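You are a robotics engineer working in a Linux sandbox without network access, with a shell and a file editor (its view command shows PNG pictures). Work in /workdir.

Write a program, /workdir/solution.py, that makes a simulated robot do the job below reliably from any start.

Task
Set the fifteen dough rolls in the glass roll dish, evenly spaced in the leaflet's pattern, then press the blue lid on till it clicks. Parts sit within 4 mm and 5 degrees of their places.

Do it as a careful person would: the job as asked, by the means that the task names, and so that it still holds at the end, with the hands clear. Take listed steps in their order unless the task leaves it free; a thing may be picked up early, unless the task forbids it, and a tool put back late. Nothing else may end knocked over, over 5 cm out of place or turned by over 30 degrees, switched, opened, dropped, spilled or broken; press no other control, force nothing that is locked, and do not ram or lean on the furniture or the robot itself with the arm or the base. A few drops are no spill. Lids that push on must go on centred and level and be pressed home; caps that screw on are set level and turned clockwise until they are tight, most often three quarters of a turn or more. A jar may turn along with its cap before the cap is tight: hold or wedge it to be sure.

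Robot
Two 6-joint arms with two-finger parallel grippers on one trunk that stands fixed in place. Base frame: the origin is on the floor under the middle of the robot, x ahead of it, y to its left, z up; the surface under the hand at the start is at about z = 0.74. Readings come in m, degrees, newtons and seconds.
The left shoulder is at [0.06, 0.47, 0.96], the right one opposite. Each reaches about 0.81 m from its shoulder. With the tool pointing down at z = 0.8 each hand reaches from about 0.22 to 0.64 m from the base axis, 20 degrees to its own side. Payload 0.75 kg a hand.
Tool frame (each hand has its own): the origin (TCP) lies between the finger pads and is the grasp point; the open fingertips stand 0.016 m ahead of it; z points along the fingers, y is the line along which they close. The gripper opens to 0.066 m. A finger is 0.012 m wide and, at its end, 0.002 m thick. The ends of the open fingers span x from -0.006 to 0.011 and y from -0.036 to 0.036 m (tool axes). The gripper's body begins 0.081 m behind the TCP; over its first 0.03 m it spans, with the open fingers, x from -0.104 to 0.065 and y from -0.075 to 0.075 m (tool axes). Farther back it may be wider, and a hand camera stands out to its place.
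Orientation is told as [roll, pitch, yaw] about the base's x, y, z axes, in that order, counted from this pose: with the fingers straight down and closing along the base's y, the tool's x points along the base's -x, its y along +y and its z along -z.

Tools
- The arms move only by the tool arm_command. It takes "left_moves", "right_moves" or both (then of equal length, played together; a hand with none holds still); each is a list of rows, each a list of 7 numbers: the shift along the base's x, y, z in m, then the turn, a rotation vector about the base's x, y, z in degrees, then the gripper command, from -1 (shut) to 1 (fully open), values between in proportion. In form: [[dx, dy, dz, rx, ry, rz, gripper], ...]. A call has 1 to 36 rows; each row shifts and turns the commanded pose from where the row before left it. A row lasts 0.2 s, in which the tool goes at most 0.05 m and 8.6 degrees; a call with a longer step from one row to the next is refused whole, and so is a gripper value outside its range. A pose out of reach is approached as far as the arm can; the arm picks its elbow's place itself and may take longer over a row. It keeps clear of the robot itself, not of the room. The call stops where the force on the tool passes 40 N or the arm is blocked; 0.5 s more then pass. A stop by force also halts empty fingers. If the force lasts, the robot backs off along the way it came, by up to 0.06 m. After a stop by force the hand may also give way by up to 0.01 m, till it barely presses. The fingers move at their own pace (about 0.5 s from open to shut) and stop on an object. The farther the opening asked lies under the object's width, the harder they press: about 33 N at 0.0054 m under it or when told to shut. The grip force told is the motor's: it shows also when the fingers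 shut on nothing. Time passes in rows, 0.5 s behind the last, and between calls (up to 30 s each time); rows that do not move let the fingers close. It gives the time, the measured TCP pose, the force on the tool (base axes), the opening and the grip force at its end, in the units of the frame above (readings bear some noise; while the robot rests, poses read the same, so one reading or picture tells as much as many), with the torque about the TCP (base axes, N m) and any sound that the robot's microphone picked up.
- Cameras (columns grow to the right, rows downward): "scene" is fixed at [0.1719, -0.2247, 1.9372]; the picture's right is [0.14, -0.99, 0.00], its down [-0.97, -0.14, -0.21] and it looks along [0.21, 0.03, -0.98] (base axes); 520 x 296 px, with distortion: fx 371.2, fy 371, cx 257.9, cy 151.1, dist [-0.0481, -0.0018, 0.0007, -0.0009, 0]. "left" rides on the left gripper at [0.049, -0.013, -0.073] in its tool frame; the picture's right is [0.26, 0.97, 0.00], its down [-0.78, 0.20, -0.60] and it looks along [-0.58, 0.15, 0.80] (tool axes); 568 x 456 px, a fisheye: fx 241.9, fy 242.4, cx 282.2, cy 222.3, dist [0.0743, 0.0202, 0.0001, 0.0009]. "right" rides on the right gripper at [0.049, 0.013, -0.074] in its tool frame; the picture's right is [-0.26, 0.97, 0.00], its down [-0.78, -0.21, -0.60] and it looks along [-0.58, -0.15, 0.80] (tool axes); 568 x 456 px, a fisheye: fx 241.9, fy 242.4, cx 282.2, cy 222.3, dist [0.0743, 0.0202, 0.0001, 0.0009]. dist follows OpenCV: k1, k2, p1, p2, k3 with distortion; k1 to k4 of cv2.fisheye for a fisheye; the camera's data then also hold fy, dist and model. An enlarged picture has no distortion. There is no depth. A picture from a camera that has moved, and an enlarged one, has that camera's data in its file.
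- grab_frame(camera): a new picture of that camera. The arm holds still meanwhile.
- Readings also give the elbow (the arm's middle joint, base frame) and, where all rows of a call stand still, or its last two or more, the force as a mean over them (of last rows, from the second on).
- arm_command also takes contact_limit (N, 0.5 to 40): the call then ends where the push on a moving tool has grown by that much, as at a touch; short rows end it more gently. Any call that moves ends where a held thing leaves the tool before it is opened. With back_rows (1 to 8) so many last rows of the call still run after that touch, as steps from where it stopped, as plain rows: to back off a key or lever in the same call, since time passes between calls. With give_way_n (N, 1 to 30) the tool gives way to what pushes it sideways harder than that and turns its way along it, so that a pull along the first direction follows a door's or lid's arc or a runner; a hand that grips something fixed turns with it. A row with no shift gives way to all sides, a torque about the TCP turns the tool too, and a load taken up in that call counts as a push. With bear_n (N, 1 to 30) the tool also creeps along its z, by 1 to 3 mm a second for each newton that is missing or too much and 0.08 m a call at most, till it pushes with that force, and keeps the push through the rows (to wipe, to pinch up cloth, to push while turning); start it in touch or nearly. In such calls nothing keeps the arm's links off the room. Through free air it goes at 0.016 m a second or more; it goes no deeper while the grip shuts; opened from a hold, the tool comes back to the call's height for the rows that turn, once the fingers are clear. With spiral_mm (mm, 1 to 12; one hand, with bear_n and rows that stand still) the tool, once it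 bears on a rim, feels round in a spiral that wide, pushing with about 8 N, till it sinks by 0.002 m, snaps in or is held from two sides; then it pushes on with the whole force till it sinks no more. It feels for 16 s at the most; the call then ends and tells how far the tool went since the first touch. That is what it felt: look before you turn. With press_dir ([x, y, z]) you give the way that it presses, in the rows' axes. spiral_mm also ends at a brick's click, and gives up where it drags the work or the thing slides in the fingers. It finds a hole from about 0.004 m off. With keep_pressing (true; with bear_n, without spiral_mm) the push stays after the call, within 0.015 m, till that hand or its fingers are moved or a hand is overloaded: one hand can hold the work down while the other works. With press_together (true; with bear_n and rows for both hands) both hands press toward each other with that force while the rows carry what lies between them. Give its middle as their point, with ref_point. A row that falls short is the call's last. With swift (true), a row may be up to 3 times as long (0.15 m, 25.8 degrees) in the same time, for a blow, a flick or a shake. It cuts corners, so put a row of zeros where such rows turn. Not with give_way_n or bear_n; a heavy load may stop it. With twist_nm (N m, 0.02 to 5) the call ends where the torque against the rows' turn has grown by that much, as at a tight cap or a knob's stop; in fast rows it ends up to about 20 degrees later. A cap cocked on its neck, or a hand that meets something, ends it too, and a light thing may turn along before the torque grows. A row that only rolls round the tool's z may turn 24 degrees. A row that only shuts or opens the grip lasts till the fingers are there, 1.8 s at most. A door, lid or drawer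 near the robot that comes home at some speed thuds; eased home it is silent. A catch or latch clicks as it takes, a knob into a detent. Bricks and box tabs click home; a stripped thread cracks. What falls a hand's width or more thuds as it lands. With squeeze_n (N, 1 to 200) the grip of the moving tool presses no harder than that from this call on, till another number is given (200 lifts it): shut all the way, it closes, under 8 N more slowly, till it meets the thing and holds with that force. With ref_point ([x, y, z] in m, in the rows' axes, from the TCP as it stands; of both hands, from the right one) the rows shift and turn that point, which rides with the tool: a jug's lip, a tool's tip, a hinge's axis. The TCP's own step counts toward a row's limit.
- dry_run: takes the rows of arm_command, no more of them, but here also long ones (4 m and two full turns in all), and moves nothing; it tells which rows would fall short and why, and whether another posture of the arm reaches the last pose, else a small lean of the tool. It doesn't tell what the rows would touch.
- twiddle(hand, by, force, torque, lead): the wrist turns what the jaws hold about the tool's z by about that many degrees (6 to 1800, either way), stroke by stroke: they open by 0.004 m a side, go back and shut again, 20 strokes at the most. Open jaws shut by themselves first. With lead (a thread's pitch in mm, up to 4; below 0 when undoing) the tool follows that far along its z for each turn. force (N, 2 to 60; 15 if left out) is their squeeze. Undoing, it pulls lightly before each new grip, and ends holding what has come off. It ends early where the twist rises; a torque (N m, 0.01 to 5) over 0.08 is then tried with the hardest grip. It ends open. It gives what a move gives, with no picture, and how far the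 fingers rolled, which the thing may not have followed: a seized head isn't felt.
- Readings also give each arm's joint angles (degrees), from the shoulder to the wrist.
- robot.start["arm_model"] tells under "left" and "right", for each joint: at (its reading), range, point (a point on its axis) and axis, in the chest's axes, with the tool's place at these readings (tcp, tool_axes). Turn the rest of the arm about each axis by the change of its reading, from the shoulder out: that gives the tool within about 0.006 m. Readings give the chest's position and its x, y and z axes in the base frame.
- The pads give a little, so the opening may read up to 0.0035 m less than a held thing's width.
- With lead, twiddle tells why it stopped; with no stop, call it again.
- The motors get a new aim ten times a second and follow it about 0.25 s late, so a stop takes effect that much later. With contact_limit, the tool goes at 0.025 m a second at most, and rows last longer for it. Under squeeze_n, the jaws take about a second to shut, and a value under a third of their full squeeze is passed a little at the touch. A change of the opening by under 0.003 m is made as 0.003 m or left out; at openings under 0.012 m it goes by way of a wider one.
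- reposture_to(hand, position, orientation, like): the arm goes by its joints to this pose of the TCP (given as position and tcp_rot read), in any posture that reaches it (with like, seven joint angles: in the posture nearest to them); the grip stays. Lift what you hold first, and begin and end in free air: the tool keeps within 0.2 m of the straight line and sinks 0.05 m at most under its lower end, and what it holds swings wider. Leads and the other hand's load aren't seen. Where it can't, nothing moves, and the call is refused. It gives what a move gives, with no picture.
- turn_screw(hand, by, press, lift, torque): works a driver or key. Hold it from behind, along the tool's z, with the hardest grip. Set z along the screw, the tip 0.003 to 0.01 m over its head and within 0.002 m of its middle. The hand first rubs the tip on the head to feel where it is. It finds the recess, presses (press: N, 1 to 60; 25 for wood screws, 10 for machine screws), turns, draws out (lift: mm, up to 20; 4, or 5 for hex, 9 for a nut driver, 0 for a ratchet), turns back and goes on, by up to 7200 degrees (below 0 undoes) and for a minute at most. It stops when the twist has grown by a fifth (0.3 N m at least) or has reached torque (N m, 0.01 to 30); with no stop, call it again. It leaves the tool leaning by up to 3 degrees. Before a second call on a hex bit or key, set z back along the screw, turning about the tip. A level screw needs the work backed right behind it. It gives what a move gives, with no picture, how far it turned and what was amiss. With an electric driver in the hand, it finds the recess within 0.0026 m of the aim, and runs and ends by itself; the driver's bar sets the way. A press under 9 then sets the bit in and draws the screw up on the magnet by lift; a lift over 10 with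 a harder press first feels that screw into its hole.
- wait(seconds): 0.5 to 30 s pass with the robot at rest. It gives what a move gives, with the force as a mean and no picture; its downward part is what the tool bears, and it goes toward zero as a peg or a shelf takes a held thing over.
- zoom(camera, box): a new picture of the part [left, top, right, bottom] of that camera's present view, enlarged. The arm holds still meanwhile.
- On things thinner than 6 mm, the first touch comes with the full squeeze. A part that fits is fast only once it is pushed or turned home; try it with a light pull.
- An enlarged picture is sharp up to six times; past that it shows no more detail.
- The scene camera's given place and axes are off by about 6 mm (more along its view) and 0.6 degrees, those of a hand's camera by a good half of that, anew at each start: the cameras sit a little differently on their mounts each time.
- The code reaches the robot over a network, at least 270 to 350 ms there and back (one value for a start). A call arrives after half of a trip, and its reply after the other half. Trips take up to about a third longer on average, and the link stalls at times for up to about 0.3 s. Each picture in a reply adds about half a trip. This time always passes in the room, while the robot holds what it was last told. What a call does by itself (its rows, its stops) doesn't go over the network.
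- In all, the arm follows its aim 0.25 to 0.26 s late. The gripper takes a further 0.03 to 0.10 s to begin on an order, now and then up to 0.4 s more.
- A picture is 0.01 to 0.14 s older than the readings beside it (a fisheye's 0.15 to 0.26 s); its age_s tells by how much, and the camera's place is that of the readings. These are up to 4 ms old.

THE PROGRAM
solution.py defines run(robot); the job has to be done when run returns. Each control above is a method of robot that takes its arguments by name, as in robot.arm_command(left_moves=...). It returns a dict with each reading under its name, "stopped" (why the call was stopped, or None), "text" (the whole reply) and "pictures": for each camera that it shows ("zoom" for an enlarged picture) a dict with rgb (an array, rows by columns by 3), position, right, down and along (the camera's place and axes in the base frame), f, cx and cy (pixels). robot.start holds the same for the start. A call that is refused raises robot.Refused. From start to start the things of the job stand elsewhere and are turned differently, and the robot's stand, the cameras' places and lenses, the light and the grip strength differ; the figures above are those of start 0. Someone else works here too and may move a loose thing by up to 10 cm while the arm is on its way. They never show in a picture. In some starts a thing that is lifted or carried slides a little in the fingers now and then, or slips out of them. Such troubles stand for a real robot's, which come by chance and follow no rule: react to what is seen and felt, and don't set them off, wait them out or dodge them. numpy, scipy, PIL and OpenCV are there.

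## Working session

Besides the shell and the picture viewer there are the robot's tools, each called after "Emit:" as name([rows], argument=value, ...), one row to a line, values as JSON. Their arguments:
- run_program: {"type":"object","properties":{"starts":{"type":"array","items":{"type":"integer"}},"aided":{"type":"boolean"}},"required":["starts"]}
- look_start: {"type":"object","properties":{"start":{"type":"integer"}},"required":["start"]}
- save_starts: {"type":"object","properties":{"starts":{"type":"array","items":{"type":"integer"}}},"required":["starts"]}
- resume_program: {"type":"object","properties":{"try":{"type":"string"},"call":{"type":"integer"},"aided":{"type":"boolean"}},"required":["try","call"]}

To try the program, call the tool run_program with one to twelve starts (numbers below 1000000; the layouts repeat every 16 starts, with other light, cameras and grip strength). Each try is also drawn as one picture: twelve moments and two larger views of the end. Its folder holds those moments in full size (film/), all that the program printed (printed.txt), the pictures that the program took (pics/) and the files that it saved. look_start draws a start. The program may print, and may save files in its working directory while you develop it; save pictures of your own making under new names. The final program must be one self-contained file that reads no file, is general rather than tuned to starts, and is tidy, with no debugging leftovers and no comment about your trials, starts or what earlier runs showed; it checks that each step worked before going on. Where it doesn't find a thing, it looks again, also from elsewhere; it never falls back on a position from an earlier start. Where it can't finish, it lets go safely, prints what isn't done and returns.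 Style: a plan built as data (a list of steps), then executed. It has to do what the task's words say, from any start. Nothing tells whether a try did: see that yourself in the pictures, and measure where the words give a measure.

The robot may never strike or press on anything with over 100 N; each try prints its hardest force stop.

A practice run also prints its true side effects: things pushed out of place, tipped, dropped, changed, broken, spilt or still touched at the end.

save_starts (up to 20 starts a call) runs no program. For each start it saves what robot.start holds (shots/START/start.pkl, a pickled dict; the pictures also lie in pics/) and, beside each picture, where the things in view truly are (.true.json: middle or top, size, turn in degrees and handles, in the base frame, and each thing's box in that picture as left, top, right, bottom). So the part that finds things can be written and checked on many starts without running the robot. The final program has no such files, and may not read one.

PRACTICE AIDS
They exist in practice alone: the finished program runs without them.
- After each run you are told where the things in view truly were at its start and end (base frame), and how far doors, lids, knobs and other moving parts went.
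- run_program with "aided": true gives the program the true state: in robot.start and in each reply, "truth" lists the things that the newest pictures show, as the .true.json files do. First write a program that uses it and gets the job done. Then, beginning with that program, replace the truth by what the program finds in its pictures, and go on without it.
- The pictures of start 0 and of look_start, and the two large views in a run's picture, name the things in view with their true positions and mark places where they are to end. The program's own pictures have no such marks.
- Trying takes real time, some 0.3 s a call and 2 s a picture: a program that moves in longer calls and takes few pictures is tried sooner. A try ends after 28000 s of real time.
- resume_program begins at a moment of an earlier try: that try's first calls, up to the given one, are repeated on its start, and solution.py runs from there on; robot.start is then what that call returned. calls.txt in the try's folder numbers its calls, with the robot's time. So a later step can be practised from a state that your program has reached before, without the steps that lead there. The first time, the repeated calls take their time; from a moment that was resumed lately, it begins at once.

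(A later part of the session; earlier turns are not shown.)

```bash
cd /workdir && sed -n 990,1475p solution.py
```

```text
         (0.36, 0.12, 0.97, -15, 10, -90), (0.31, 0.15, 0.96, 0, 8, -130), (0.40, 0.34, 1.00, -5, 18, -15)]
SWEEP_RIGHT_END = [(0.42, 0.42, 0.97, 0, -15, -15), (0.44, 0.60, 1.02, 0, 15, 15), (0.44, 0.68, 1.00, 0, 10, -60)]
BEFORE_GIVING, GIVING = (0.39, 0.15, 0.93, 0, 0, 0), (0.39, 0.01, 0.93, -90, 0, 0)
BEFORE_RECEIVING, RECEIVING = (0.39, 0.22, 0.95, 0, 0, 90), (0.39, 0.01, 0.93, -90, 0, 90)
SIDE_STEPS = [(0.09, 0.0, 0.0), (-0.07, 0.0, 0.0)]  # for the receiving hand to judge how far off a roll is
# Poses of the right hand from the middle of the dish's rim.
OVER_DISH = [(0.03, 0.10, 0.12, 0, 15, 0), (0.0, 0.05, 0.11, 0, 0, 100), (0.0, -0.05, 0.11, 0, 0, -80),
             (0.03, -0.10, 0.12, 0, 15, 0)]
# Poses of the left hand from there.
BESIDE_DISH = [(0.04, 0.30, 0.15, -38, -8, -100), (-0.05, 0.29, 0.16, -38, -8, -80)]
LID_TURNING_X = 0.41
SEEMS_NEARER = 0.001  # from the left hand the lid looks so much nearer than it is
RIDING = 0.0047  # a lid that lies so much higher than when closed has not gone over the rim
ROLL_GRIP, LID_GRIP, LID_PRESSES, LID_TOUCH = 3, 200, (14, 22, 30), 2  # newtons
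DROP = 0.001
MOVES_PER_ROLL = 8
PATIENCE = 36  # surveys and troubles in all


def mirrored(arm, pose):
    return in_degrees(*np.multiply(pose, [1, arm.side, 1, arm.side, 1, arm.side]))


def around(thing, poses, higher=0.0):
    return [shifted(in_degrees(*pose), thing.middle + UP * higher) for pose in poses]


class Job:
    """The steps of the job, and what is known between them."""

    def __init__(self, robot):
        self.link = Link(robot)
        self.left, self.right = self.arms = [Arm(self.link, hand) for hand in ("left", "right")]
        self.scene, self.surveys, self.troubles, self.missed = None, 0, 0, []
        self.lid_in_hand, self.lid_spot = None, None

    # ---- getting about

    def other(self, arm):
        return self.right if arm is self.left else self.left

    def travel(self, arm, *poses, load=np.zeros((0, 3))):
        """Go through the poses, as low as keeps the hand and the points of its load clear of everything."""
        self.park(self.other(arm))
        points = np.vstack([hand_points(arm.opening), load])
        for height in np.arange(0.84, 0.97, 0.01):
            path = np.array([arm.pose(), *poses])
            path[:, 2] = np.maximum(path[:, 2], height)
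            between = np.linspace(path[:-1], path[1:], 14).reshape(-1, 6)
            swept = np.array([pose[:3] + points @ attitude(pose).T for pose in between])
            if self.scene.clearance(swept, but=arm.load).min() > 0.015:
                break
        arm.move(*path, poses[-1])

    @staticmethod
    def park(arm):
        """Draw the hand back, upward or, if it lies level, along its fingers, and take it off to its side."""
        pose, parked = arm.pose(), mirrored(arm, PARK)
        if distance(pose[:3], parked[:3]) > 0.03:
            fingers = attitude(pose)[:, 2]
            back = shifted(pose, UP * max(0.9 - pose[2], 0) - 0.07 * fingers * (fingers[2] > -0.5))
            arm.move(*[back][:arm.joints_at(back, arm.joints) is not None], parked)

    @staticmethod
    def view_from(arm, pose):
        arm.move(pose, rest=2)
        return arm.look()

    def views_from(self, arm, poses):
        """Pictures from those of the poses that the hand reaches."""
        return [self.view_from(arm, pose) for pose in poses if arm.reaches(pose)]

    # ---- looking

    def survey(self):
        """Look the table over with both hands, each time from a little elsewhere, and find everything on it."""
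        self.surveys += 1
        elsewhere, views = np.random.default_rng(self.surveys), []
        for arm, sweep in (self.left, SWEEP), (self.right, SWEEP + SWEEP_RIGHT_END):
            self.park(self.other(arm))
            self.park(arm)
            arm.opening = OPEN
            changes = elsewhere.uniform(-1, 1, (len(sweep), 6)) * [0.02, 0.02, 0.0, 4, 4, 15] * (self.surveys > 1)
            views += self.views_from(arm, [mirrored(arm, pose) for pose in sweep + changes])
        scene = Scene(views, calibrate(self.arms, views))
        scene.find_rolls(views + self.look_over_dish(scene))
        self.scene = scene

    def look_over_dish(self, scene):
        views = self.views_from(self.right, around(scene.dish, OVER_DISH))
        scene.dish = located("dish", DISH.fit(views, scene.dish, rise=0.002, tilt=0.003))
        return views

    def see_dish(self, view, goal):
        """Say where a goal in the dish is now. If this view leaves a doubt, look from all sides and come back."""
        scene, before, back = self.scene, self.scene.dish, self.right.pose()
        if DISH.fit([view], before, search=0.003)[1] < 0.25:
            inside = [roll for roll in scene.rolls if scene.in_dish(roll.centre)]
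            self.travel(self.right, around(before, OVER_DISH)[0])
            self.look_over_dish(scene)
            for roll in inside:
                roll.centre = scene.dish.world(before.local(roll.centre))
            self.travel(self.right, back)
        return scene.dish.world(before.local(goal))

    def see_roll(self, views, roll, search=0.008, rise=0.0002):
        """Measure a roll anew. A faint outline counts only if its place and colours are as expected.

        A roll that was missed once, and that a survey has found at the same spot since, is known to be there.
        """
        centre, match, _ = fit_roll(views, roll.centre, search, rise, roll.axis, roll.kind)
        doubt = 20 * distance(centre, roll.centre) + 0.04 * unlikeness(appearance(views, centre), roll.kind)
        if match > min(doubt, 0.25) or any(arm.load is roll for arm in self.arms):
            roll.centre = centre
        elif all(distance(roll.centre, spot) > 0.005 for spot in self.missed):
            self.missed.append(roll.centre)
            raise Trouble(f"a {roll.kind} roll is not where it was")

    def see_held(self, view):
        """Where the held roll's centre is in the tool frame."""
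        self.check_hold(view.arm)
        axis = view.tool_axes @ view.arm.load_axis
        centre = fit_roll([view], view.tool_point + view.tool_axes @ HELD, 0.003, 0.003, axis)[0]
        centre = view.position + (centre - view.position) * 0.984
        return (centre - view.tool_point) @ view.tool_axes * [1, 0, 1]

    def see_held_lid(self, others=(), search=0.006):
        """Measure how the lid sits in the right hand, with other views besides that hand's; say where it is."""
        self.check_hold(self.right)
        tool = Placement(*self.right.tool())
        lid = Placement(tool.axes @ self.lid_in_hand.axes, tool.world(self.lid_in_hand.middle))
        lid = located("lid", fit_lid([self.right.look(), *others], lid, search))
        self.lid_in_hand = Placement(tool.axes.T @ lid.axes, tool.local(lid.middle))
        return lid

    def check_seat(self, lid, higher):
        """The lid must be centred and level on the dish, and at most so much higher than when closed."""
        seat = self.scene.seat()
        off, level = seat.local(lid.middle), lid.axes[:, 2] @ seat.axes[:, 2] > np.cos(np.radians(2.5))
        if not (level and np.all(np.abs(off[:2]) < [0.007, 0.005]) and off[2] < higher):
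            raise Trouble("the lid does not sit centred and level on the dish")

    # ---- handling a roll

    @staticmethod
    def holds(arm):
        return 0.03 < arm.width < 0.047 if isinstance(arm.load, Roll) else 0.01 < arm.width < 0.02

    def check_hold(self, arm):
        if not self.holds(arm):
            raise Trouble(f"the {arm.hand} hand has lost its hold")

    def close_in(self, arm, roll, grip, away, rise=0.0002, held=HELD, other_views=()):
        """From HOVER away, come up to a roll, looking twice on the way, and grip it gently."""
        self.see_roll([arm.look(), *other_views], roll, max(0.008, rise), rise)
        pose = holding(grip, roll.centre + away * NEAR, held)
        arm.move(pose, pace=0.015)
        arm.trim(pose[:3], across=0.002, upright=0.004)
        self.see_roll([arm.look(), *other_views], roll, 0.005, rise / 2)
        pose = holding(grip, roll.centre, held)
        arm.move(shifted(pose, away * 0.002), pace=0.012)
        arm.trim(pose[:3], across=0.0015, upright=0.002)
        arm.load, arm.load_axis = roll, roll.axis @ arm.tool()[0]
        arm.set_fingers(0.0, squeeze_n=ROLL_GRIP)
        self.check_hold(arm)

    def take(self, arm, roll, grip):
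        if self.scene.upright(roll.centre):
            roll.centre[2] = self.scene.ground(roll.centre) + FOOT
        arm.opening = opening_for(self.scene, roll)
        self.travel(arm, holding(grip, roll.centre + UP * HOVER))
        self.close_in(arm, roll, grip, UP)
        arm.move(holding(grip, roll.centre + UP * HOVER), pace=0.015)
        self.check_hold(arm)

    def leave(self, arm, grip, goal, drop=DROP):
        """Lower the held roll till its centre is `drop` above the goal, and let it go."""
        self.travel(arm, holding(grip, goal + UP * HOVER))
        view, precise = arm.look(), self.scene.in_dish(goal)
        held = self.see_held(view)
        if precise:
            goal = self.see_dish(view, goal)
        for height, across, upright in (NEAR, 0.0015, 0.004), (drop, 0.0012 if precise else 0.002, 0.001):
            pose = holding(grip, goal + UP * height, held)
            arm.move(shifted(pose, UP * 0.002), pace=0.012)
            arm.trim(pose[:3], across, upright)
        if precise:
            arm.trim(holding(grip, goal + UP * drop, self.see_held(arm.look()))[:3], upright=0.002)
        self.check_hold(arm)
        arm.load.centre, arm.load.axis, arm.load = goal.copy(), UP, None
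        arm.set_fingers(LEAVING)
        arm.move(shifted(arm.pose(), UP * 0.012), pace=0.003, rest=0)
        arm.move(shifted(pose, UP * HOVER), pace=0.015)

    def put_on_board(self, arm):
        """Set the held roll down on the board: if it stood upright, near the right hand, else well in the open."""
        if attitude(arm.pose())[2, 2] > -0.5:
            arm.move(mirrored(arm, BEFORE_RECEIVING))
        upright = self.scene.upright(arm.load.centre)
        spot = free_spot(self.scene, arm.load, [arm, self.right] if upright else [arm])
        grip = setting_grip(self.scene, arm, spot).pose
        if grip is None or self.scene.clearance(spot + UP * 0.01, but=arm.load) < RADIUS:
            raise Trouble(f"the {arm.hand} hand finds no room on the board")
        tilt = np.arccos(min(attitude(grip)[2] @ arm.load_axis, 1.0))
        lowest = RADIUS * np.sin(min(np.arcsin(FOOT / RADIUS) + tilt, np.pi / 2))
        self.leave(arm, grip, spot, (lowest if upright else RADIUS) - FOOT + DROP)

    def pass_on(self, giver):
        """Pass the held roll to the other hand, which faces this one, so that it is turned over."""
        roll, receiver = giver.load, self.other(giver)
        self.travel(giver, mirrored(giver, BEFORE_GIVING))
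        giver.move(mirrored(giver, GIVING), rest=2)
        self.check_hold(giver)
        axes, point = giver.tool()
        roll.centre, roll.axis = point + axes @ HELD, axes @ giver.load_axis
        grip, receiver.opening = mirrored(receiver, RECEIVING), OPEN
        away = -attitude(grip)[:, 2]
        waiting = holding(grip, roll.centre + away * HOVER)
        receiver.move(mirrored(receiver, BEFORE_RECEIVING))
        views = [self.view_from(receiver, shifted(waiting, shift)) for shift in SIDE_STEPS]
        receiver.move(waiting, rest=2)
        self.close_in(receiver, roll, grip, away, rise=0.012, other_views=views)
        giver.load = None
        giver.set_fingers(giver.width + 0.008)  # the roll still rests on a finger while the receiver centres it
        receiver.set_fingers(0.0)
        giver.set_fingers(OPEN)
        self.park(giver)
        self.check_hold(receiver)

    def set_aside(self, roll):
        """Stand a roll on the board, by way of the other hand if it lies upside down; say if that was done."""
        options = []
        for arm in self.arms:
            other = self.other(arm)
            passed = attitude(mirrored(other, RECEIVING)).T @ attitude(mirrored(arm, GIVING))
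            options.append((righting_grip(self.scene, arm, roll, np.eye(3)), arm, arm))
            if roll.axis[2] < 0.3:
                options.append((righting_grip(self.scene, arm, roll, passed), arm, other))
        grip, taker, setter = min(options, key=lambda option: option[0].cost)
        if grip.pose is None:
            return False
        self.take(taker, roll, grip.pose)
        if setter is not taker:
            self.pass_on(taker)
        self.put_on_board(setter)
        return True

    def draw_out(self, roll):
        """Draw a roll that leaves no room for a grip into the open with the fingertips; say if that was done."""
        grip, arm = min(((pinch(self.scene, arm, roll), arm) for arm in self.arms), key=lambda option: option[0].cost)
        if grip.pose is None:
            return False
        arm.opening, away = PINCHING, -attitude(grip.pose)[:, 2]
        self.travel(arm, holding(grip.pose, roll.centre + away * HOVER, grip.held))
        self.close_in(arm, roll, grip.pose, away, held=grip.held)
        arm.load, drawn = None, shifted(arm.pose(), way_out(self.scene, arm, roll))
        arm.move(drawn, pace=0.004, rest=3)
        arm.set_fingers(PINCHING)
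        arm.move(shifted(drawn, away * HOVER), pace=0.012)
        self.survey()
        return True

    def carry_to_place(self, roll, limit):
        """Bring a roll to a vacant place of its kind, if that costs less than the limit; say if that was done."""
        scene, arm = self.scene, self.right
        outer_first = sorted(scene.vacant(roll), key=lambda number: -abs(GRID[number]).sum())
        for number in sorted(outer_first, key=lambda number: scene.off_place(roll, number) > 0.03):
            taking, leaving = upright_carry(scene, arm, roll, scene.place(number))
            if taking.cost + leaving.cost < limit:
                self.take(arm, roll, taking.pose)
                self.leave(arm, leaving.pose, scene.place(number))
                self.see_roll([arm.look()], roll)
                return True
        return False

    def advance(self, roll):
        """Do for this roll what it needs next; say if there was a way."""
        upright = self.scene.upright(roll.centre)
        if upright and self.carry_to_place(roll, 30 if self.scene.in_dish(roll.centre) else 9):
            return True
        if not self.set_aside(roll):
            return upright and self.carry_to_place(roll, np.inf)
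        if upright:
            self.carry_to_place(roll, np.inf)
        else:
            self.survey()
        return True

    # ---- the steps of the plan

    def set_rolls(self, count):
        """Set rolls, those next at hand first, till so many places of the pattern are filled."""
        for _ in range(MOVES_PER_ROLL):
            scene = self.scene
            settled = scene.settled().values()
            if len(settled) >= count:
                return
            loose = [roll for roll in scene.rolls if roll not in settled]
            loose.sort(key=lambda roll: (not scene.in_dish(roll.centre), not scene.upright(roll.centre),
                                         distance(roll.centre, self.right.shoulder)))
            if not any(way(roll) for way in (self.advance, self.draw_out) for roll in loose):
                raise Trouble("neither hand gets at the rolls that are left" if loose else "a roll is missing")
        raise Trouble("the rolls do not come to rest at their places")

    def check_pattern(self):
        """Measure all rolls in the dish from several sides, and set anew those that are off."""
        for _ in range(4):
            self.travel(self.right, around(self.scene.dish, OVER_DISH)[0])
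            views = self.look_over_dish(self.scene)
            for roll in self.scene.rolls:
                roll.centre, match, _ = fit_roll(views, roll.centre, kind=roll.kind)
                look = appearance(views, roll.centre)
                if match < 0.1 or min(LOOKS, key=lambda kind: unlikeness(look, kind)) != roll.kind:
                    raise Trouble(f"a {roll.kind} roll is not at its place")
            if len(self.scene.settled()) == len(GRID):
                return
            self.set_rolls(len(GRID))
        raise Trouble("the rolls do not stay at their places")

    def take_lid(self):
        """Grip the lid by its fin and lift it a little."""
        scene, arm = self.scene, self.right
        arm.opening = 0.05
        self.travel(arm, lid_grip(scene.lid, HOVER))
        for height in NEAR, 0.0:
            scene.lid = located("lid", LID.fit([arm.look()], scene.lid, rise=0.002), least_match=0.55)
            arm.move(lid_grip(scene.lid, height + 0.002), pace=0.012)
            arm.trim(lid_grip(scene.lid, height)[:3], across=0.001, upright=0.0015)
        arm.load, self.lid_spot = scene.lid, self.lid_spot or scene.lid
        tool = Placement(*arm.tool())
        self.lid_in_hand = Placement(tool.axes.T @ scene.lid.axes, tool.local(scene.lid.middle))
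        arm.set_fingers(0.0, squeeze_n=LID_GRIP)
        self.check_hold(arm)
        arm.move(shifted(lid_grip(scene.lid), UP * 0.012), pace=0.006)
        self.see_held_lid()

    def holding_lid(self, lid):
        """The pose nearest the present one that gives the held lid this placement, either way round."""
        spin = self.right.pose()[5]
        poses = []
        for half_turn in 0.0, np.pi:
            axes = lid.axes @ turn(UP * half_turn) @ self.lid_in_hand.axes.T
            poses.append(pose_of(axes, lid.middle - axes @ self.lid_in_hand.middle, spin))
        return min(poses, key=lambda pose: abs(pose[5] - spin) + abs(pose[5] - np.pi / 4) / 2)

    def carry_lid(self, goal):
        """Bring the lid to just above the goal; it turns in the open, between the robot's stand and the leaflet."""
        start, end = self.right.pose(), shifted(self.holding_lid(goal), UP * 0.03)
        turning = np.array([start, end])
        turning[:, :3] = LID_TURNING_X, min(start[1], end[1]), min(start[2], end[2])
        outline = self.lid_in_hand.world(np.vstack([LID.points * scale for scale in (1, 0.5)]))
        self.travel(self.right, *turning, end, load=outline)
        self.check_hold(self.right)

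    def lower_lid(self, goal):
        arm, pose = self.right, self.holding_lid(goal)
        for height in 0.016, 0.012:
            arm.move(shifted(pose, UP * (height + 0.002)), pace=0.006)
            arm.trim(pose[:3] + UP * height)
        arm.move(pose, pace=0.004, rest=3)

    def set_lid(self):
        """Lay the lid on the dish, centred and level, with the left hand's camera watching it.

        If its skirt rides on the rim, it is lifted and laid on again a little toward its high side.
        """
        aim = self.scene.seat()
        aim.middle[1] += SEEMS_NEARER
        self.carry_lid(aim)
        self.see_held_lid(self.views_from(self.left, around(self.scene.dish, BESIDE_DISH)), search=0.015)
        self.link.heard = ""
        for _ in range(4):
            self.lower_lid(aim)
            lid = self.see_held_lid([self.left.look()])
            if self.clicked() or aim.local(lid.middle)[2] < RIDING:
                break
            aim = Placement(aim.axes, aim.middle + 0.0018 * unit((aim.axes - lid.axes)[:, 2] * [1, 1, 0]))
        self.check_seat(lid, higher=0.007)
        self.park(self.left)

    def clicked(self):
        return "snap" in self.link.heard

    def press_lid(self):
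        """Press on the lid's fin, harder each time, till it clicks; then ease off."""
        for force in LID_PRESSES:
            if not self.clicked():
                self.right.send([self.right.order] * 10, bear_n=force)
        self.right.send([self.right.order] * 10, bear_n=LID_TOUCH)
        if not self.clicked():
            raise Trouble("the lid does not click")

    def check_lid(self):
        """Let go of the lid and see that it stays home on the dish."""
        self.let_go(self.right)
        views = self.views_from(self.right, around(self.scene.dish, OVER_DISH, 0.05 + 0.015 * (self.troubles % 4)))
        self.check_seat(located("lid", find_lid(views)), higher=0.004)

    @staticmethod
    def let_go(arm):
        if arm.load is not None:
            arm.set_fingers(min(arm.width + 0.03, OPEN))
            arm.move(shifted(arm.pose(), UP * HOVER), pace=0.015)
            arm.load = None

    def clear_hands(self):
        for arm in self.arms:
            self.park(arm)

    # ---- after a trouble

    def put_down(self):
        """Set down whatever is still held: a roll on the board, the lid where it was."""
        for arm in self.arms:
            if arm.opening > 0:
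                arm.load = None
            elif not self.holds(arm) or arm.load is self.other(arm).load and self.holds(self.other(arm)):
                arm.load = None
                arm.set_fingers(TAKING)
            elif isinstance(arm.load, Roll):
                self.park(self.other(arm))
                self.put_on_board(arm)
            else:
                self.put_lid_back()

    def put_lid_back(self):
        self.right.move(shifted(self.right.pose(), UP * 0.015), pace=0.005)
        self.carry_lid(self.lid_spot)
        with suppress(Trouble):
            self.see_held_lid()
        self.lower_lid(self.lid_spot)
        self.let_go(self.right)

    def uncover_dish(self):
        """Look for a lid that has been lifted, and put it back if it lies on the dish or leans on it."""
        if self.lid_spot is not None:
            self.clear_hands()
            self.right.opening = OPEN
            poses = around(self.lid_spot, OVER_DISH, higher=0.13) + around(self.scene.dish, OVER_DISH, higher=0.08)
            self.scene.lid = located("lid", find_lid(self.views_from(self.right, poses)))
            if self.scene.lid.middle[2] > TABLE + 0.008:
                self.take_lid()
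                self.put_lid_back()
            self.lid_spot = None

    def give_up(self):
        """Let go of what is held, as low as there is room for, and take the hands away."""
        for arm in self.arms:
            with suppress(Trouble):
                if arm.load is not None and not self.clicked():
                    axes, point = arm.tool()
                    load = [HELD + [0, 0, RADIUS]] if isinstance(arm.load, Roll) else self.lid_in_hand.world(LID.points)
                    room = self.scene.clearance(point + np.vstack([load, hand_points(OPEN)]) @ axes.T, but=arm.load)
                    arm.move(shifted(arm.pose(), -UP * max(room.min() - 0.006, 0)), pace=0.012)
            with suppress(Trouble):
                self.let_go(arm)
                self.park(arm)


def run(robot):
    job = Job(robot)
    recovery = [("put down what is held", job.put_down),
                ("uncover the dish", job.uncover_dish)]
    work = [("look the table over", job.survey),
            *((f"set roll {count}", partial(job.set_rolls, count)) for count in range(1, len(GRID) + 1)),
            ("check the pattern", job.check_pattern),
            ("take the lid", job.take_lid),
            ("lay the lid on the dish", job.set_lid),
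            ("press the lid home", job.press_lid)]
    finish = [("check the lid", job.check_lid),
              ("clear the hands", job.clear_hands)]
    plan = work + finish
    while plan:
        name, step = plan[0]
        try:
            step()
            plan = plan[1:]
        except (Trouble, ValueError) as trouble:  # a fit with nothing to go by fails with a ValueError
            print(f"Trouble in step '{name}': {trouble}.")
            job.troubles += 1
            if job.troubles + job.surveys >= PATIENCE:
                job.give_up()
                print("Not done:", ", ".join(name for name, _ in plan))
                return
            plan = finish if job.clicked() else recovery + work + finish
    print("Done: the fifteen rolls are in the pattern and the lid has clicked.")
```

```bash
cd /workdir && cat dev/build.sh; echo ------; cat dev/drop.py; echo ------; cat dev/wrap.py; echo ------; cat dev/score.py | head -60; for d in runs/022_*; do echo "$d: $(tr '\n' ' ' < $d/printed.txt)"; done
```

```text
#!/bin/bash
cd /workdir; cat src/p*.py "$@" dev/wrap.py > solution.py; python3 -m py_compile solution.py && python3 -m pyflakes solution.py 2>/dev/null | head
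------

# ---- development only: open the fingers in mid-carry to exercise the recovery
_send=Arm.send; _D={}
def _dropping(self,orders,way=0.0,**options):
    if not _D:
        rng=np.random.default_rng(int(abs(self.link.start['left_position'][0]*1e4+self.link.start['right_position'][1]*1e7)))
        _D.update(rng=rng,rolls=sorted(rng.integers(3,45,ROLL_DROPS).tolist()),n=0,lid=LID_DROPS)
    rng=_D['rng']; k=None
    if self.load is not None and self.opening==0 and len(orders)>=7 and not options:
        high=[i for i,o in enumerate(orders[:36]) if self.chain(o+self.offsets,self.stand)[1][2]>0.825]
        if isinstance(self.load,Roll) and high:
            _D['n']+=1
            if _D['rolls'] and _D['n']>=_D['rolls'][0]: _D['rolls'].pop(0); k=high[rng.integers(len(high))]
        elif _D['lid'] and len(orders)>14 and high: _D['lid']-=1; k=int(rng.integers(2,len(orders)-3))
    if k is None: return _send(self,orders,way,**options)
    _send(self,orders[:k+1],way); self.opening=self.width+0.018; _send(self,[self.order]*2); self.opening=0.0; _send(self,[self.order]*2)
    raise Trouble(f'INJECTED drop of {type(self.load).__name__} at {self.tool()[1].round(3)} row {k}/{len(orders)}')
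Arm.send=_dropping
ROLL_DROPS,LID_DROPS=2,1
------

import pickle, time as _time, traceback
class _Log:
    def __init__(s, robot):
        s._r=robot; s.start=robot.start; s.Refused=robot.Refused; s.log=[('start',{},s._strip(robot.start))]; s.truth=robot.start.get('truth'); s.notes=[]
    def _strip(s,o):
        o=dict(o); o['pictures']={c:{k:v for k,v in p.items() if k!='rgb'} for c,p in o.get('pictures',{}).items()}; return o
    def __getattr__(s,name):
        def call(**k):
            o=getattr(s._r,name)(**k); s.log.append((name,k,s._strip(o))); s.truth=o.get('truth',s.truth)
            if o.get('stopped'): _say(f'   [call {len(s.log)-1} {name} stopped: {o["stopped"]}]')
            extra=[l for l in o['text'].split('\n') if not l.startswith(('left_','right_','chest','time_s','left joints','right joints','taken'))]
            if name=='arm_command' and extra: _say(f'   [call {len(s.log)-1}]',extra)
            return o
        return call
_R=[None]; _T=open('trace.txt','w')
def _say(*a): print(*a,file=_T,flush=True)
_print=print
def print(*a,**k):
    if 'file' not in k: _print(f'[{len(_R[0].log)-1}]',*a,file=_T,flush=True); _print(f'[{len(_R[0].log)-1}]',*a)
    else: _print(*a,**k)
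def _plain(x):
    if isinstance(x,Arm): return x.hand
    if isinstance(x,View): return 'view'
    if isinstance(x,(Roll,Placement,Scene)): return {k:_plain(v) for k,v in x.__dict__.items()}
    if isinstance(x,np.ndarray): return x.copy()
    if isinstance(x,(list,tuple)): return [_plain(v) for v in x]
    return x
def _spy(cls,name):
    f=getattr(cls,name,None)
    if f is None: return
    def g(self,*a,**k):
        r=_R[0]; note=dict(name=name,n0=len(r.log)-1,args=_plain(a),kw=_plain(list(k.items()))); r.notes.append(note)
        try: out=f(self,*a,**k); note['out']=_plain(out); return out
        except Trouble as t: note['trouble']=str(t); raise
        finally:
            note.update(n1=len(r.log)-1,after=_plain(a))
            if cls is Job and self.scene is not None:
                note['dish']=_plain(self.scene.dish)
                if name in('survey','check_pattern'): note['scene']=_plain(self.scene); note['cal']={x.hand:(x.offsets,x.mount,x.stand) for x in self.arms}
            if cls is Arm: note['tool']=self.tool(); note['hand']=self.hand
    setattr(cls,name,g)
for _n in ('survey','see_dish','see_roll','see_held','take','leave','set_aside','carry_to_place','put_down','put_on_board','pass_on','check_pattern','take_lid','set_lid','press_lid','see_held_lid','check_seat','uncover_dish','put_lid_back','check_lid','close_in','draw_out'): _spy(Job,_n)
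_spy(Arm,'trim')
_run=run
def run(robot):
    np.set_printoptions(precision=4,suppress=True,linewidth=200)
    r=_R[0]=_Log(robot); t=_time.process_time()
    try: _run(r)
    except Exception: print(traceback.format_exc())
    finally: pickle.dump(r.log,open('log.pkl','wb')); pickle.dump(r.notes,open('notes.pkl','wb')); _print(f'calls {len(r.log)} cpu {_time.process_time()-t:.0f}s')
------
# aided runs: true errors of the rolls at the last pattern check, and a digest of the moves
import sys; sys.path.insert(0,'dev')
from sv import *
PAT=['RWPWR','WPRPW','RWPWR']
def errors(L,N):
    n=[x for x in N if x['name']=='check_pattern'][-1]; last=[k for k in range(n['n0'],n['n1']+1) if L[k][0]=='grab_frame'][-4:]
    T=[t for t in truth_between(L,last[0],last[-1])]; D=[t for k in last for t in L[k][2]['truth'] if 'glass' in t['name']][-1]
    yaw=np.radians(D.get('turn',D.get('yaw'))); R=S.turn(S.UP*yaw); out=[]
    for t in T:
        l=(t['c']-np.array(D['centre']))@R; g=np.round(l[:2]/[.058,.064]).astype(int); ok=abs(g[0])<3 and abs(g[1])<2 and PAT[g[1]+1][g[0]+2]==t['kind'][0].upper() and t['tilt']<5
        out.append((*(l[:2]-g*[.058,.064])*1000,ok))
    return np.array(out)
for run in sys.argv[1:]:
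    if run=='-v': continue
    L=pickle.load(open(run+'/log.pkl','rb')); N=notes(run); s=''
    try: E=errors(L,N); d=np.hypot(E[:,0],E[:,1]); s=f"n {len(E)} ok {int(E[:,2].sum())} err max {d.max():.1f} rms {np.sqrt((d**2).mean()):.1f} mean {E[:,:2].mean(0).round(1)}"
    except Exception as e: s=repr(e)
    cnt=lambda k:sum(x['name']==k for x in N)
    redo=sum(x['name']=='take' and S.beside_box(S.Placement(**x['dish']).local(x['args'][1]['centre']),[.159,.1075])<0 for x in N)
    dish=sum(x['name']=='see_dish' and x['n1']>x['n0'] for x in N)
    seats=[mm(S.Placement(**x['dish']).local(x['args'][0]['middle'])+[0,0,.011])+' t%.1f'%np.degrees(np.arccos(x['args'][0]['axes'][:,2]@x['dish']['axes'][:,2])) for x in N if x['name']=='check_seat']
    print(run[5:],s,f"| calls {len(L)} surveys {cnt('survey')} takes {cnt('take')} redo {redo} dishlooks {dish} pass {cnt('pass_on')} | seat",seats)
runs/022_start220: Done: the fifteen rolls are in the pattern and the lid has clicked. 
runs/022_start221: Done: the fifteen rolls are in the pattern and the lid has clicked. 
runs/022_start222: Trouble in step 'set roll 1': a white roll is not where it was. Done: the fifteen rolls are in the pattern and the lid has clicked. 
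runs/022_start223: Done: the fifteen rolls are in the pattern and the lid has clicked. 
runs/022_start224: Done: the fifteen rolls are in the pattern and the lid has clicked. 
runs/022_start225: Trouble in step 'set roll 3': a white roll is not where it was. Done: the fifteen rolls are in the pattern and the lid has clicked. 
runs/022_start226: Done: the fifteen rolls are in the pattern and the lid has clicked. 
runs/022_start227: Trouble in step 'set roll 3': a poppy roll is not where it was. Done: the fifteen rolls are in the pattern and the lid has clicked. 
runs/022_start228: Done: the fifteen rolls are in the pattern and the lid has clicked. 
runs/022_start229: Done: the fifteen rolls are in the pattern and the lid has clicked. 
runs/022_start230: Trouble in step 'set roll 5': a white roll is not where it was. Done: the fifteen rolls are in the pattern and the lid has clicked. 
runs/022_start231: Done: the fifteen rolls are in the pattern and the lid has clicked. 
```

```bash
cd /workdir && bash dev/build.sh dev/drop.py; wc -l solution.py
```

```text
1545 solution.py
```

Emit:
run_program(starts=[112,115,118,121,124,127], aided=true)

```text
start 112: the program ran to its end; ended at 2427 s after 1025 calls; force stops 0; side effects: none; picture: runs/023_start112/film.png
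truly, at the start (base frame, m): glass roll dish middle [0.353, -0.263, 0.767], turned -91.0 degrees; rye dough roll middle [0.462, 0.161, 0.77], turned 60.0 degrees; white dough roll middle [0.258, -0.015, 0.77], turned 129.0 degrees; poppy seed dough roll middle [0.535, 0.167, 0.77], turned 90.0 degrees; white dough roll middle [0.509, 0.249, 0.758], turned -139.0 degrees; rye dough roll middle [0.25, 0.096, 0.77], turned 77.0 degrees; white dough roll middle [0.541, -0.176, 0.758], turned 112.0 degrees; poppy seed dough roll middle [0.436, 0.07, 0.77], turned 97.0 degrees; rye dough roll middle [0.269, 0.236, 0.758], turned -99.0 degrees; poppy seed dough roll middle [0.622, 0.094, 0.758], turned -128.0 degrees; white dough roll middle [0.453, -0.014, 0.77], turned 158.0 degrees; rye dough roll middle [0.333, 0.004, 0.77], turned 0.0 degrees; white dough roll middle [0.427, 0.233, 0.758], turned -89.0 degrees; poppy seed dough roll middle [0.338, 0.255, 0.758], turned -2.0 degrees; white dough roll middle [0.529, 0.065, 0.77], turned -157.0 degrees; rye dough roll middle [0.566, -0.043, 0.758], turned -24.0 degrees
truly, at the end (base frame, m): glass roll dish middle [0.351, -0.26, 0.767], turned -91.0 degrees; rye dough roll middle [0.462, 0.161, 0.77], turned 60.0 degrees; white dough roll middle [0.352, -0.143, 0.763], turned 167.0 degrees; poppy seed dough roll middle [0.535, 0.167, 0.77], turned 90.0 degrees; white dough roll middle [0.509, 0.249, 0.758], turned -139.0 degrees; rye dough roll middle [0.303, 0.014, 0.774], turned -110.0 degrees; white dough roll middle [0.287, -0.201, 0.763], turned -121.0 degrees; poppy seed dough roll middle [0.436, 0.07, 0.77], turned 97.0 degrees; rye dough roll middle [0.269, 0.236, 0.758], turned -99.0 degrees; poppy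 seed dough roll middle [0.622, 0.094, 0.758], turned -128.0 degrees; white dough roll middle [0.453, -0.014, 0.77], turned 158.0 degrees; rye dough roll middle [0.425, -0.207, 0.763], turned 175.0 degrees; white dough roll middle [0.427, 0.233, 0.758], turned -89.0 degrees; poppy seed dough roll middle [0.338, 0.255, 0.758], turned -2.0 degrees; white dough roll middle [0.529, 0.065, 0.77], turned -157.0 degrees; rye dough roll middle [0.566, -0.043, 0.758], turned -24.0 degrees
[45] Trouble in step 'look the table over': the leaflet's drawing was not made out.
[89] Trouble in step 'look the table over': the leaflet's drawing was not made out.
[133] Trouble in step 'look the table over': the leaflet's drawing was not made out.
[177] Trouble in step 'look the table over': the leaflet's drawing was not made out.
[221] Trouble in step 'look the table over': the leaflet's drawing was not made out.
[265] Trouble in step 'look the table over': the leaflet's drawing was not made out.
[397] Trouble in step 'set roll 4': INJECTED drop of Roll at [ 0.408 -0.151  0.873] row 4/16.
[442] Trouble in step 'look the table over': the leaflet's drawing was not made out.
[486] Trouble in step 'look the table over': the leaflet's drawing was not made out.
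[530] Trouble in step 'look the table over': the leaflet's drawing was not made out.
[574] Trouble in step 'look the table over': the leaflet's drawing was not made out.
[759] Trouble in step 'set roll 4': INJECTED drop of Roll at [ 0.417 -0.142  0.859] row 4/8.
[804] Trouble in step 'look the table over': the leaflet's drawing was not made out.
[848] Trouble in step 'look the table over': the leaflet's drawing was not made out.
[892] Trouble in step 'look the table over': the leaflet's drawing was not made out.
[936] Trouble in step 'look the table over': the leaflet's drawing was not made out.
[980] Trouble in step 'look the table over': the leaflet's drawing was not made out.
[1024] Trouble in step 'look the table over': the leaflet's drawing was not made out.
[1025] Not done: look the table over, set roll 1, set roll 2, set roll 3, set roll 4, set roll 5, set roll 6, set roll 7, set roll 8, set roll 9, set roll 10, set roll 11, set roll 12, set roll 13, set roll 14, set roll 15, check the pattern, take the lid, lay the lid on the dish, press the lid home, check the lid, clear the hands
calls 1026 cpu 105s

start 115: the program ran to its end; ended at 1745 s after 799 calls; force stops 0; side effects: none; picture: runs/023_start115/film.png
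truly, at the start (base frame, m): glass roll dish middle [0.357, -0.246, 0.767], turned -89.0 degrees; rye dough roll middle [0.382, 0.247, 0.758], turned 61.0 degrees; white dough roll middle [0.296, 0.005, 0.77], turned -153.0 degrees; poppy seed dough roll middle [0.475, 0.154, 0.77], turned -32.0 degrees; white dough roll middle [0.386, 0.167, 0.77], turned 60.0 degrees; rye dough roll middle [0.279, 0.161, 0.77], turned -170.0 degrees; white dough roll middle [0.498, 0.244, 0.758], turned -98.0 degrees; poppy seed dough roll middle [0.619, 0.064, 0.758], turned -40.0 degrees; rye dough roll middle [0.384, 0.091, 0.77], turned -100.0 degrees; poppy seed dough roll middle [0.575, -0.222, 0.758], turned -97.0 degrees; white dough roll middle [0.241, 0.093, 0.77], turned 0.0 degrees; rye dough roll middle [0.544, -0.116, 0.758], turned -148.0 degrees; white dough roll middle [0.374, -0.003, 0.77], turned -104.0 degrees; poppy seed dough roll middle [0.3, 0.253, 0.758], turned -48.0 degrees; white dough roll middle [0.46, 0.038, 0.77], turned 80.0 degrees; rye dough roll middle [0.543, 0.007, 0.77], turned -41.0 degrees
truly, at the end (base frame, m): roll dish lid middle [0.357, -0.246, 0.811], turned 91.0 degrees
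[299] Trouble in step 'set roll 10': INJECTED drop of Roll at [0.305 0.023 0.811] row 2/8.
[424] Trouble in step 'set roll 12': INJECTED drop of Roll at [0.302 0.251 0.85 ] row 1/14.
[675] Trouble in step 'lay the lid on the dish': INJECTED drop of Placement at [ 0.461 -0.651  0.865] row 3/43.
[799] Done: the fifteen rolls are in the pattern and the lid has clicked.
calls 800 cpu 89s

start 118: the program ran to its end; ended at 2536 s after 1106 calls; force stops 0; side effects: none; picture: runs/023_start118/film.png
truly, at the start (base frame, m): glass roll dish middle [0.333, -0.3, 0.767], turned -86.0 degrees; rye dough roll middle [0.428, 0.14, 0.77], turned 76.0 degrees; white dough roll middle [0.245, -0.032, 0.77], turned -40.0 degrees; poppy seed dough roll middle [0.528, 0.037, 0.77], turned 10.0 degrees; white dough roll middle [0.385, 0.214, 0.758], turned 177.0 degrees; rye dough roll middle [0.252, 0.183, 0.758], turned -71.0 degrees; white dough roll middle [0.598, 0.077, 0.758], turned 147.0 degrees; poppy seed dough roll middle [0.482, 0.216, 0.758], turned 159.0 degrees; rye dough roll middle [0.61, 0.167, 0.758], turned 152.0 degrees; poppy seed dough roll middle [0.367, 0.037, 0.77], turned -55.0 degrees; white dough roll middle [0.292, 0.082, 0.77], turned -95.0 degrees; rye dough roll middle [0.559, -0.109, 0.758], turned 168.0 degrees; white dough roll middle [0.527, 0.115, 0.77], turned 100.0 degrees; poppy seed dough roll middle [0.358, 0.11, 0.77], turned 102.0 degrees; white dough roll middle [0.315, -0.033, 0.77], turned 14.0 degrees; rye dough roll middle [0.454, -0.033, 0.77], turned -96.0 degrees
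truly, at the end (base frame, m): roll dish lid middle [0.334, -0.299, 0.811], turned -86.0 degrees
[187] Trouble in step 'set roll 5': INJECTED drop of Roll at [ 0.356 -0.202  0.916] row 8/12.
[260] Trouble in step 'set roll 2': INJECTED drop of Roll at [ 0.337 -0.371  0.908] row 6/18.
[471] Trouble in step 'set roll 5': a white roll is not where it was.
[961] Trouble in step 'lay the lid on the dish': INJECTED drop of Placement at [ 0.329 -0.299  0.904] row 37/42.
[1106] Done: the fifteen rolls are in the pattern and the lid has clicked.
calls 1107 cpu 120s

start 121: the program ran to its end; ended at 3068 s after 1297 calls; force stops 0; side effects: none; picture: runs/023_start121/film.png
truly, at the start (base frame, m): glass roll dish middle [0.375, -0.15, 0.767], turned -90.0 degrees; rye dough roll middle [0.455, 0.261, 0.77], turned -90.0 degrees; white dough roll middle [0.298, 0.351, 0.758], turned -96.0 degrees; poppy seed dough roll middle [0.468, 0.333, 0.758], turned -180.0 degrees; white dough roll middle [0.582, 0.224, 0.764], turned -99.0 degrees; rye dough roll middle [0.245, 0.264, 0.77], turned 110.0 degrees; white dough roll middle [0.534, -0.001, 0.758], turned -176.0 degrees; poppy seed dough roll middle [0.49, 0.164, 0.77], turned 176.0 degrees; rye dough roll middle [0.37, 0.36, 0.758], turned -7.0 degrees; poppy seed dough roll middle [0.588, 0.329, 0.758], turned -99.0 degrees; white dough roll middle [0.241, 0.193, 0.77], turned 0.0 degrees; rye dough roll middle [0.607, 0.083, 0.76], turned 95.0 degrees; white dough roll middle [0.387, 0.147, 0.77], turned 109.0 degrees; poppy seed dough roll middle [0.312, 0.262, 0.77], turned 150.0 degrees; white dough roll middle [0.284, 0.092, 0.77], turned 137.0 degrees; rye dough roll middle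 [0.55, -0.099, 0.758], turned -51.0 degrees
truly, at the end (base frame, m): roll dish lid middle [0.375, -0.15, 0.811], turned -90.0 degrees; floured roll board middle [0.385, 0.19, 0.746], turned -90.0 degrees
[382] Trouble in step 'set roll 9': INJECTED drop of Roll at [0.455 0.264 0.826] row 3/8.
[443] Trouble in step 'set roll 9': a move of the left arm ended early: stopped in row 7 (left hand): the held thing left the tool; the commanded pose is now the measured one.
[760] Trouble in step 'set roll 14': a move of the right arm ended early: stopped in row 7 (right hand): the held thing left the tool; the commanded pose is now the measured one.
[1036] Trouble in step 'lay the lid on the dish': INJECTED drop of Placement at [ 0.396 -0.356  0.863] row 33/45.
[1070] Trouble in step 'uncover the dish': a move of the right arm ended early: out of reach.
[1080] Trouble in step 'put down what is held': a move of the right arm ended early: out of reach.
[1081] Trouble in step 'uncover the dish': a move of the right arm ended early: out of reach.
[1168] Trouble in step 'take the lid': the lid was not found.
[1297] Done: the fifteen rolls are in the pattern and the lid has clicked.
calls 1298 cpu 178s

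start 124: the program ran to its end; ended at 2194 s after 908 calls; force stops 0; side effects: none; picture: runs/023_start124/film.png
truly, at the start (base frame, m): glass roll dish middle [0.326, -0.152, 0.767], turned -92.0 degrees; rye dough roll middle [0.419, 0.27, 0.77], turned -162.0 degrees; white dough roll middle [0.287, 0.154, 0.77], turned 11.0 degrees; poppy seed dough roll middle [0.535, -0.128, 0.758], turned 26.0 degrees; white dough roll middle [0.497, 0.349, 0.758], turned 99.0 degrees; rye dough roll middle [0.289, 0.093, 0.77], turned 1.0 degrees; white dough roll middle [0.602, 0.225, 0.758], turned -90.0 degrees; poppy seed dough roll middle [0.302, 0.351, 0.758], turned -63.0 degrees; rye dough roll middle [0.561, 0.319, 0.758], turned -88.0 degrees; poppy seed dough roll middle [0.551, -0.049, 0.758], turned 80.0 degrees; white dough roll middle [0.222, 0.192, 0.77], turned 0.0 degrees; rye dough roll middle [0.509, 0.218, 0.77], turned 53.0 degrees; white dough roll middle [0.598, 0.146, 0.758], turned -104.0 degrees; poppy seed dough roll middle [0.429, 0.351, 0.758], turned 98.0 degrees; white dough roll middle [0.425, 0.1, 0.77], turned -138.0 degrees; rye dough roll middle [0.332, 0.247, 0.77], turned 51.0 degrees
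truly, at the end (base frame, m): roll dish lid middle [0.327, -0.152, 0.811], turned 88.0 degrees; floured roll board middle [0.366, 0.19, 0.746], turned -90.0 degrees
[94] Trouble in step 'set roll 2': INJECTED drop of Roll at [ 0.327 -0.17   0.909] row 21/36.
[238] Trouble in step 'set roll 4': INJECTED drop of Roll at [0.288 0.152 0.839] row 4/8.
[777] Trouble in step 'lay the lid on the dish': INJECTED drop of Placement at [ 0.409 -0.535  0.871] row 8/42.
[908] Done: the fifteen rolls are in the pattern and the lid has clicked.
calls 909 cpu 103s

start 127: the program ran to its end; ended at 2073 s after 917 calls; force stops 0; side effects: none; picture: runs/023_start127/film.png
truly, at the start (base frame, m): glass roll dish middle [0.373, -0.203, 0.767], turned -92.0 degrees; rye dough roll middle [0.415, 0.3, 0.758], turned -121.0 degrees; white dough roll middle [0.245, 0.068, 0.77], turned -40.0 degrees; poppy seed dough roll middle [0.558, -0.146, 0.758], turned -106.0 degrees; white dough roll middle [0.386, 0.217, 0.77], turned 60.0 degrees; rye dough roll middle [0.245, 0.214, 0.77], turned 110.0 degrees; white dough roll middle [0.608, 0.093, 0.758], turned 139.0 degrees; poppy seed dough roll middle [0.316, 0.137, 0.77], turned -150.0 degrees; rye dough roll middle [0.561, 0.161, 0.77], turned 95.0 degrees; poppy seed dough roll middle [0.585, -0.036, 0.758], turned -89.0 degrees; white dough roll middle [0.283, 0.297, 0.758], turned -50.0 degrees; rye dough roll middle [0.312, 0.066, 0.77], turned 50.0 degrees; white dough roll middle [0.587, 0.264, 0.758], turned 38.0 degrees; poppy seed dough roll middle [0.312, 0.212, 0.77], turned 150.0 degrees; white dough roll middle [0.49, 0.159, 0.77], turned -67.0 degrees; rye dough roll middle [0.475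, 0.086, 0.77], turned -171.0 degrees
truly, at the end (base frame, m): roll dish lid middle [0.372, -0.204, 0.811], turned 89.0 degrees; floured roll board middle [0.385, 0.14, 0.746], turned -90.0 degrees
[108] Trouble in step 'set roll 3': INJECTED drop of Roll at [ 0.558 -0.146  0.847] row 7/8.
[345] Trouble in step 'set roll 9': INJECTED drop of Roll at [0.393 0.215 0.814] row 2/8.
[624] Trouble in step 'set roll 14': a move of the left arm ended early: stopped in row 6 (left hand): the held thing left the tool; the commanded pose is now the measured one.
[758] Trouble in step 'lay the lid on the dish': INJECTED drop of Placement at [ 0.376 -0.256  0.862] row 33/40.
[917] Done: the fifteen rolls are in the pattern and the lid has clicked.
calls 918 cpu 114s
```

```bash
cd /workdir && cp dev/final_022.py solution.py && ls dev && cat dev/sv.py && ls runs/023_start112 && ls runs/023_start112/pics | head -20
```

```text
_all.py
an.py
ax.py
base.py
body.py
bs.py
build.sh
calall.py
cam.py
cand.pkl
cand.py
cand2.py
cover.py
cp.py
drop.py
dry.py
dry2.py
dry3.py
e1.py
e2.py
e3.py
e4.py
fa.py
far.py
far2.py
final_019.py
final_022.py
fit.py
fric.py
hand.py
hd.py
ho.py
hs.py
jt.py
kin.py
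lagfit.py
lags.py
layouts.pkl
lb.py
lb2.py
leaf.py
leaf2.py
lib.py
lid1.py
lid2.py
lid3.py
lidlog.py
lidonly.py
ls.py
lv.py
lv1.pkl
lv2.pkl
lw.py
mk.py
mkres.py
mont.py
nudge.pkl
ov.py
pl.py
plane.py
pn.py
po.py
poppy.pkl
pp.pkl
pp.py
pp2.py
pq.py
pr.py
pr2.py
pre.py
pres.pkl
prof.py
q1.py
q2.py
reach.py
res.py
rims.pkl
ring0.py
rs.py
scenes.pkl
score.py
seat.py
seq.py
sfm.py
src_bak1
src_bak2
src_bak3
src_bak4
sv.py
t1.py
t10.py
t11.py
t12.py
t13.py
t14.py
t15.py
t16.py
t17.py
t18.py
t19.py
t2.py
t20.py
t21.py
t22.py
t23.py
t24.py
t25.py
t26.py
t27.py
t28.py
t29.py
t3.py
t30.py
t31.py
t32.py
t4.py
t5.py
t6.py
t7.py
t8.py
t9.py
tele.py
tg.py
tile.py
tilts.py
tp.py
tr.py
verify.py
wrap.py
z.py
# compare each survey's rolls with the truth
import sys; sys.path.insert(0,'dev')
from an import *
def truth_between(L,a,b):
    T={}
    for k in range(a,b+1):
        if L[k][0]=='grab_frame':
            for t in truth_rolls(L[k][2].get('truth',[])): T[tuple(np.round(t['c'][:2],3))]=t
    return list(T.values())
def frame_of(T,rolls):
    T=np.array([t['c'] for t in T]); C=np.array([r['centre'] for r in rolls]); A=T[[np.argmin(S.distance(T,c)) for c in C]]; w=1/(1+(S.distance(A,C)/0.015)**4)
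    for _ in range(5):
        ma,mc=np.average(A,0,w),np.average(C,0,w); R=Ro.align_vectors(C-mc,A-ma,weights=w)[0].as_matrix(); sh=mc-R@ma; w=1/(1+(np.linalg.norm(A@R.T+sh-C,axis=1)/0.0015)**2)
    return lambda c:R@c+sh
def scene_of(s):
    sc=object.__new__(S.Scene)
    for k,v in s.items(): setattr(sc,k,S.Placement(**v) if isinstance(v,dict) else [S.Roll(**{'axis':S.UP,**r}) for r in v] if k=='rolls' else v)
    return sc
def compare(sc,T):
    f=frame_of(T,[r.__dict__ for r in sc.rolls]); out=[]; errs=[]
    for t in T:
        r=min(sc.rolls,key=lambda r:S.distance(r.centre,f(t['c']))); e=S.distance(r.centre,f(t['c']))
        if e>0.015: out.append(f"MISSED {t['kind']} {t['c'].round(3)} tilt {t['tilt']}"); continue
        errs.append(e)
        if e>0.003 or (r.kind!=t['kind'] and t['tilt']<45) or sc.upright(r.centre)!=(t['tilt']<10): out.append(f"{t['kind']}->{r.kind} {t['c'].round(3)} tilt {t['tilt']} up {sc.upright(r.centre)} err {mm(r.centre-f(t['c']))}")
    for r in sc.rolls:
        if min(S.distance(r.centre,f(t['c'])) for t in T)>0.015: out.append(f"FALSE {r.kind} {r.centre.round(3)}")
    return out,errs
if __name__=='__main__':
  for run in sys.argv[1:]:
    L=pickle.load(open(run+'/log.pkl','rb')); N=notes(run); good=0
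    for n in N:
        if n['name']=='survey':
            if 'trouble' in n: print(run,n['n0'],'!!',n['trouble']); continue
            T=truth_between(L,n['n0'],n['n1']); sc=scene_of(n['scene']); out,errs=compare(sc,T)
            if out: print(run[5:],n['n0'],len(T),len(sc.rolls),'; '.join(out))
            else: good+=1
    print(run,'clean surveys',good)
calls.txt
film
film.png
log.pkl
notes.pkl
pics
printed.txt
solution.py
trace.txt
000_left.json
000_left.png
000_right.json
000_right.png
000_scene.json
000_scene.png
005_left.json
005_left.png
008_left.json
008_left.png
010_left.json
010_left.png
013_left.json
013_left.png
015_left.json
015_left.png
018_left.json
018_left.png
021_left.json
021_left.png
```

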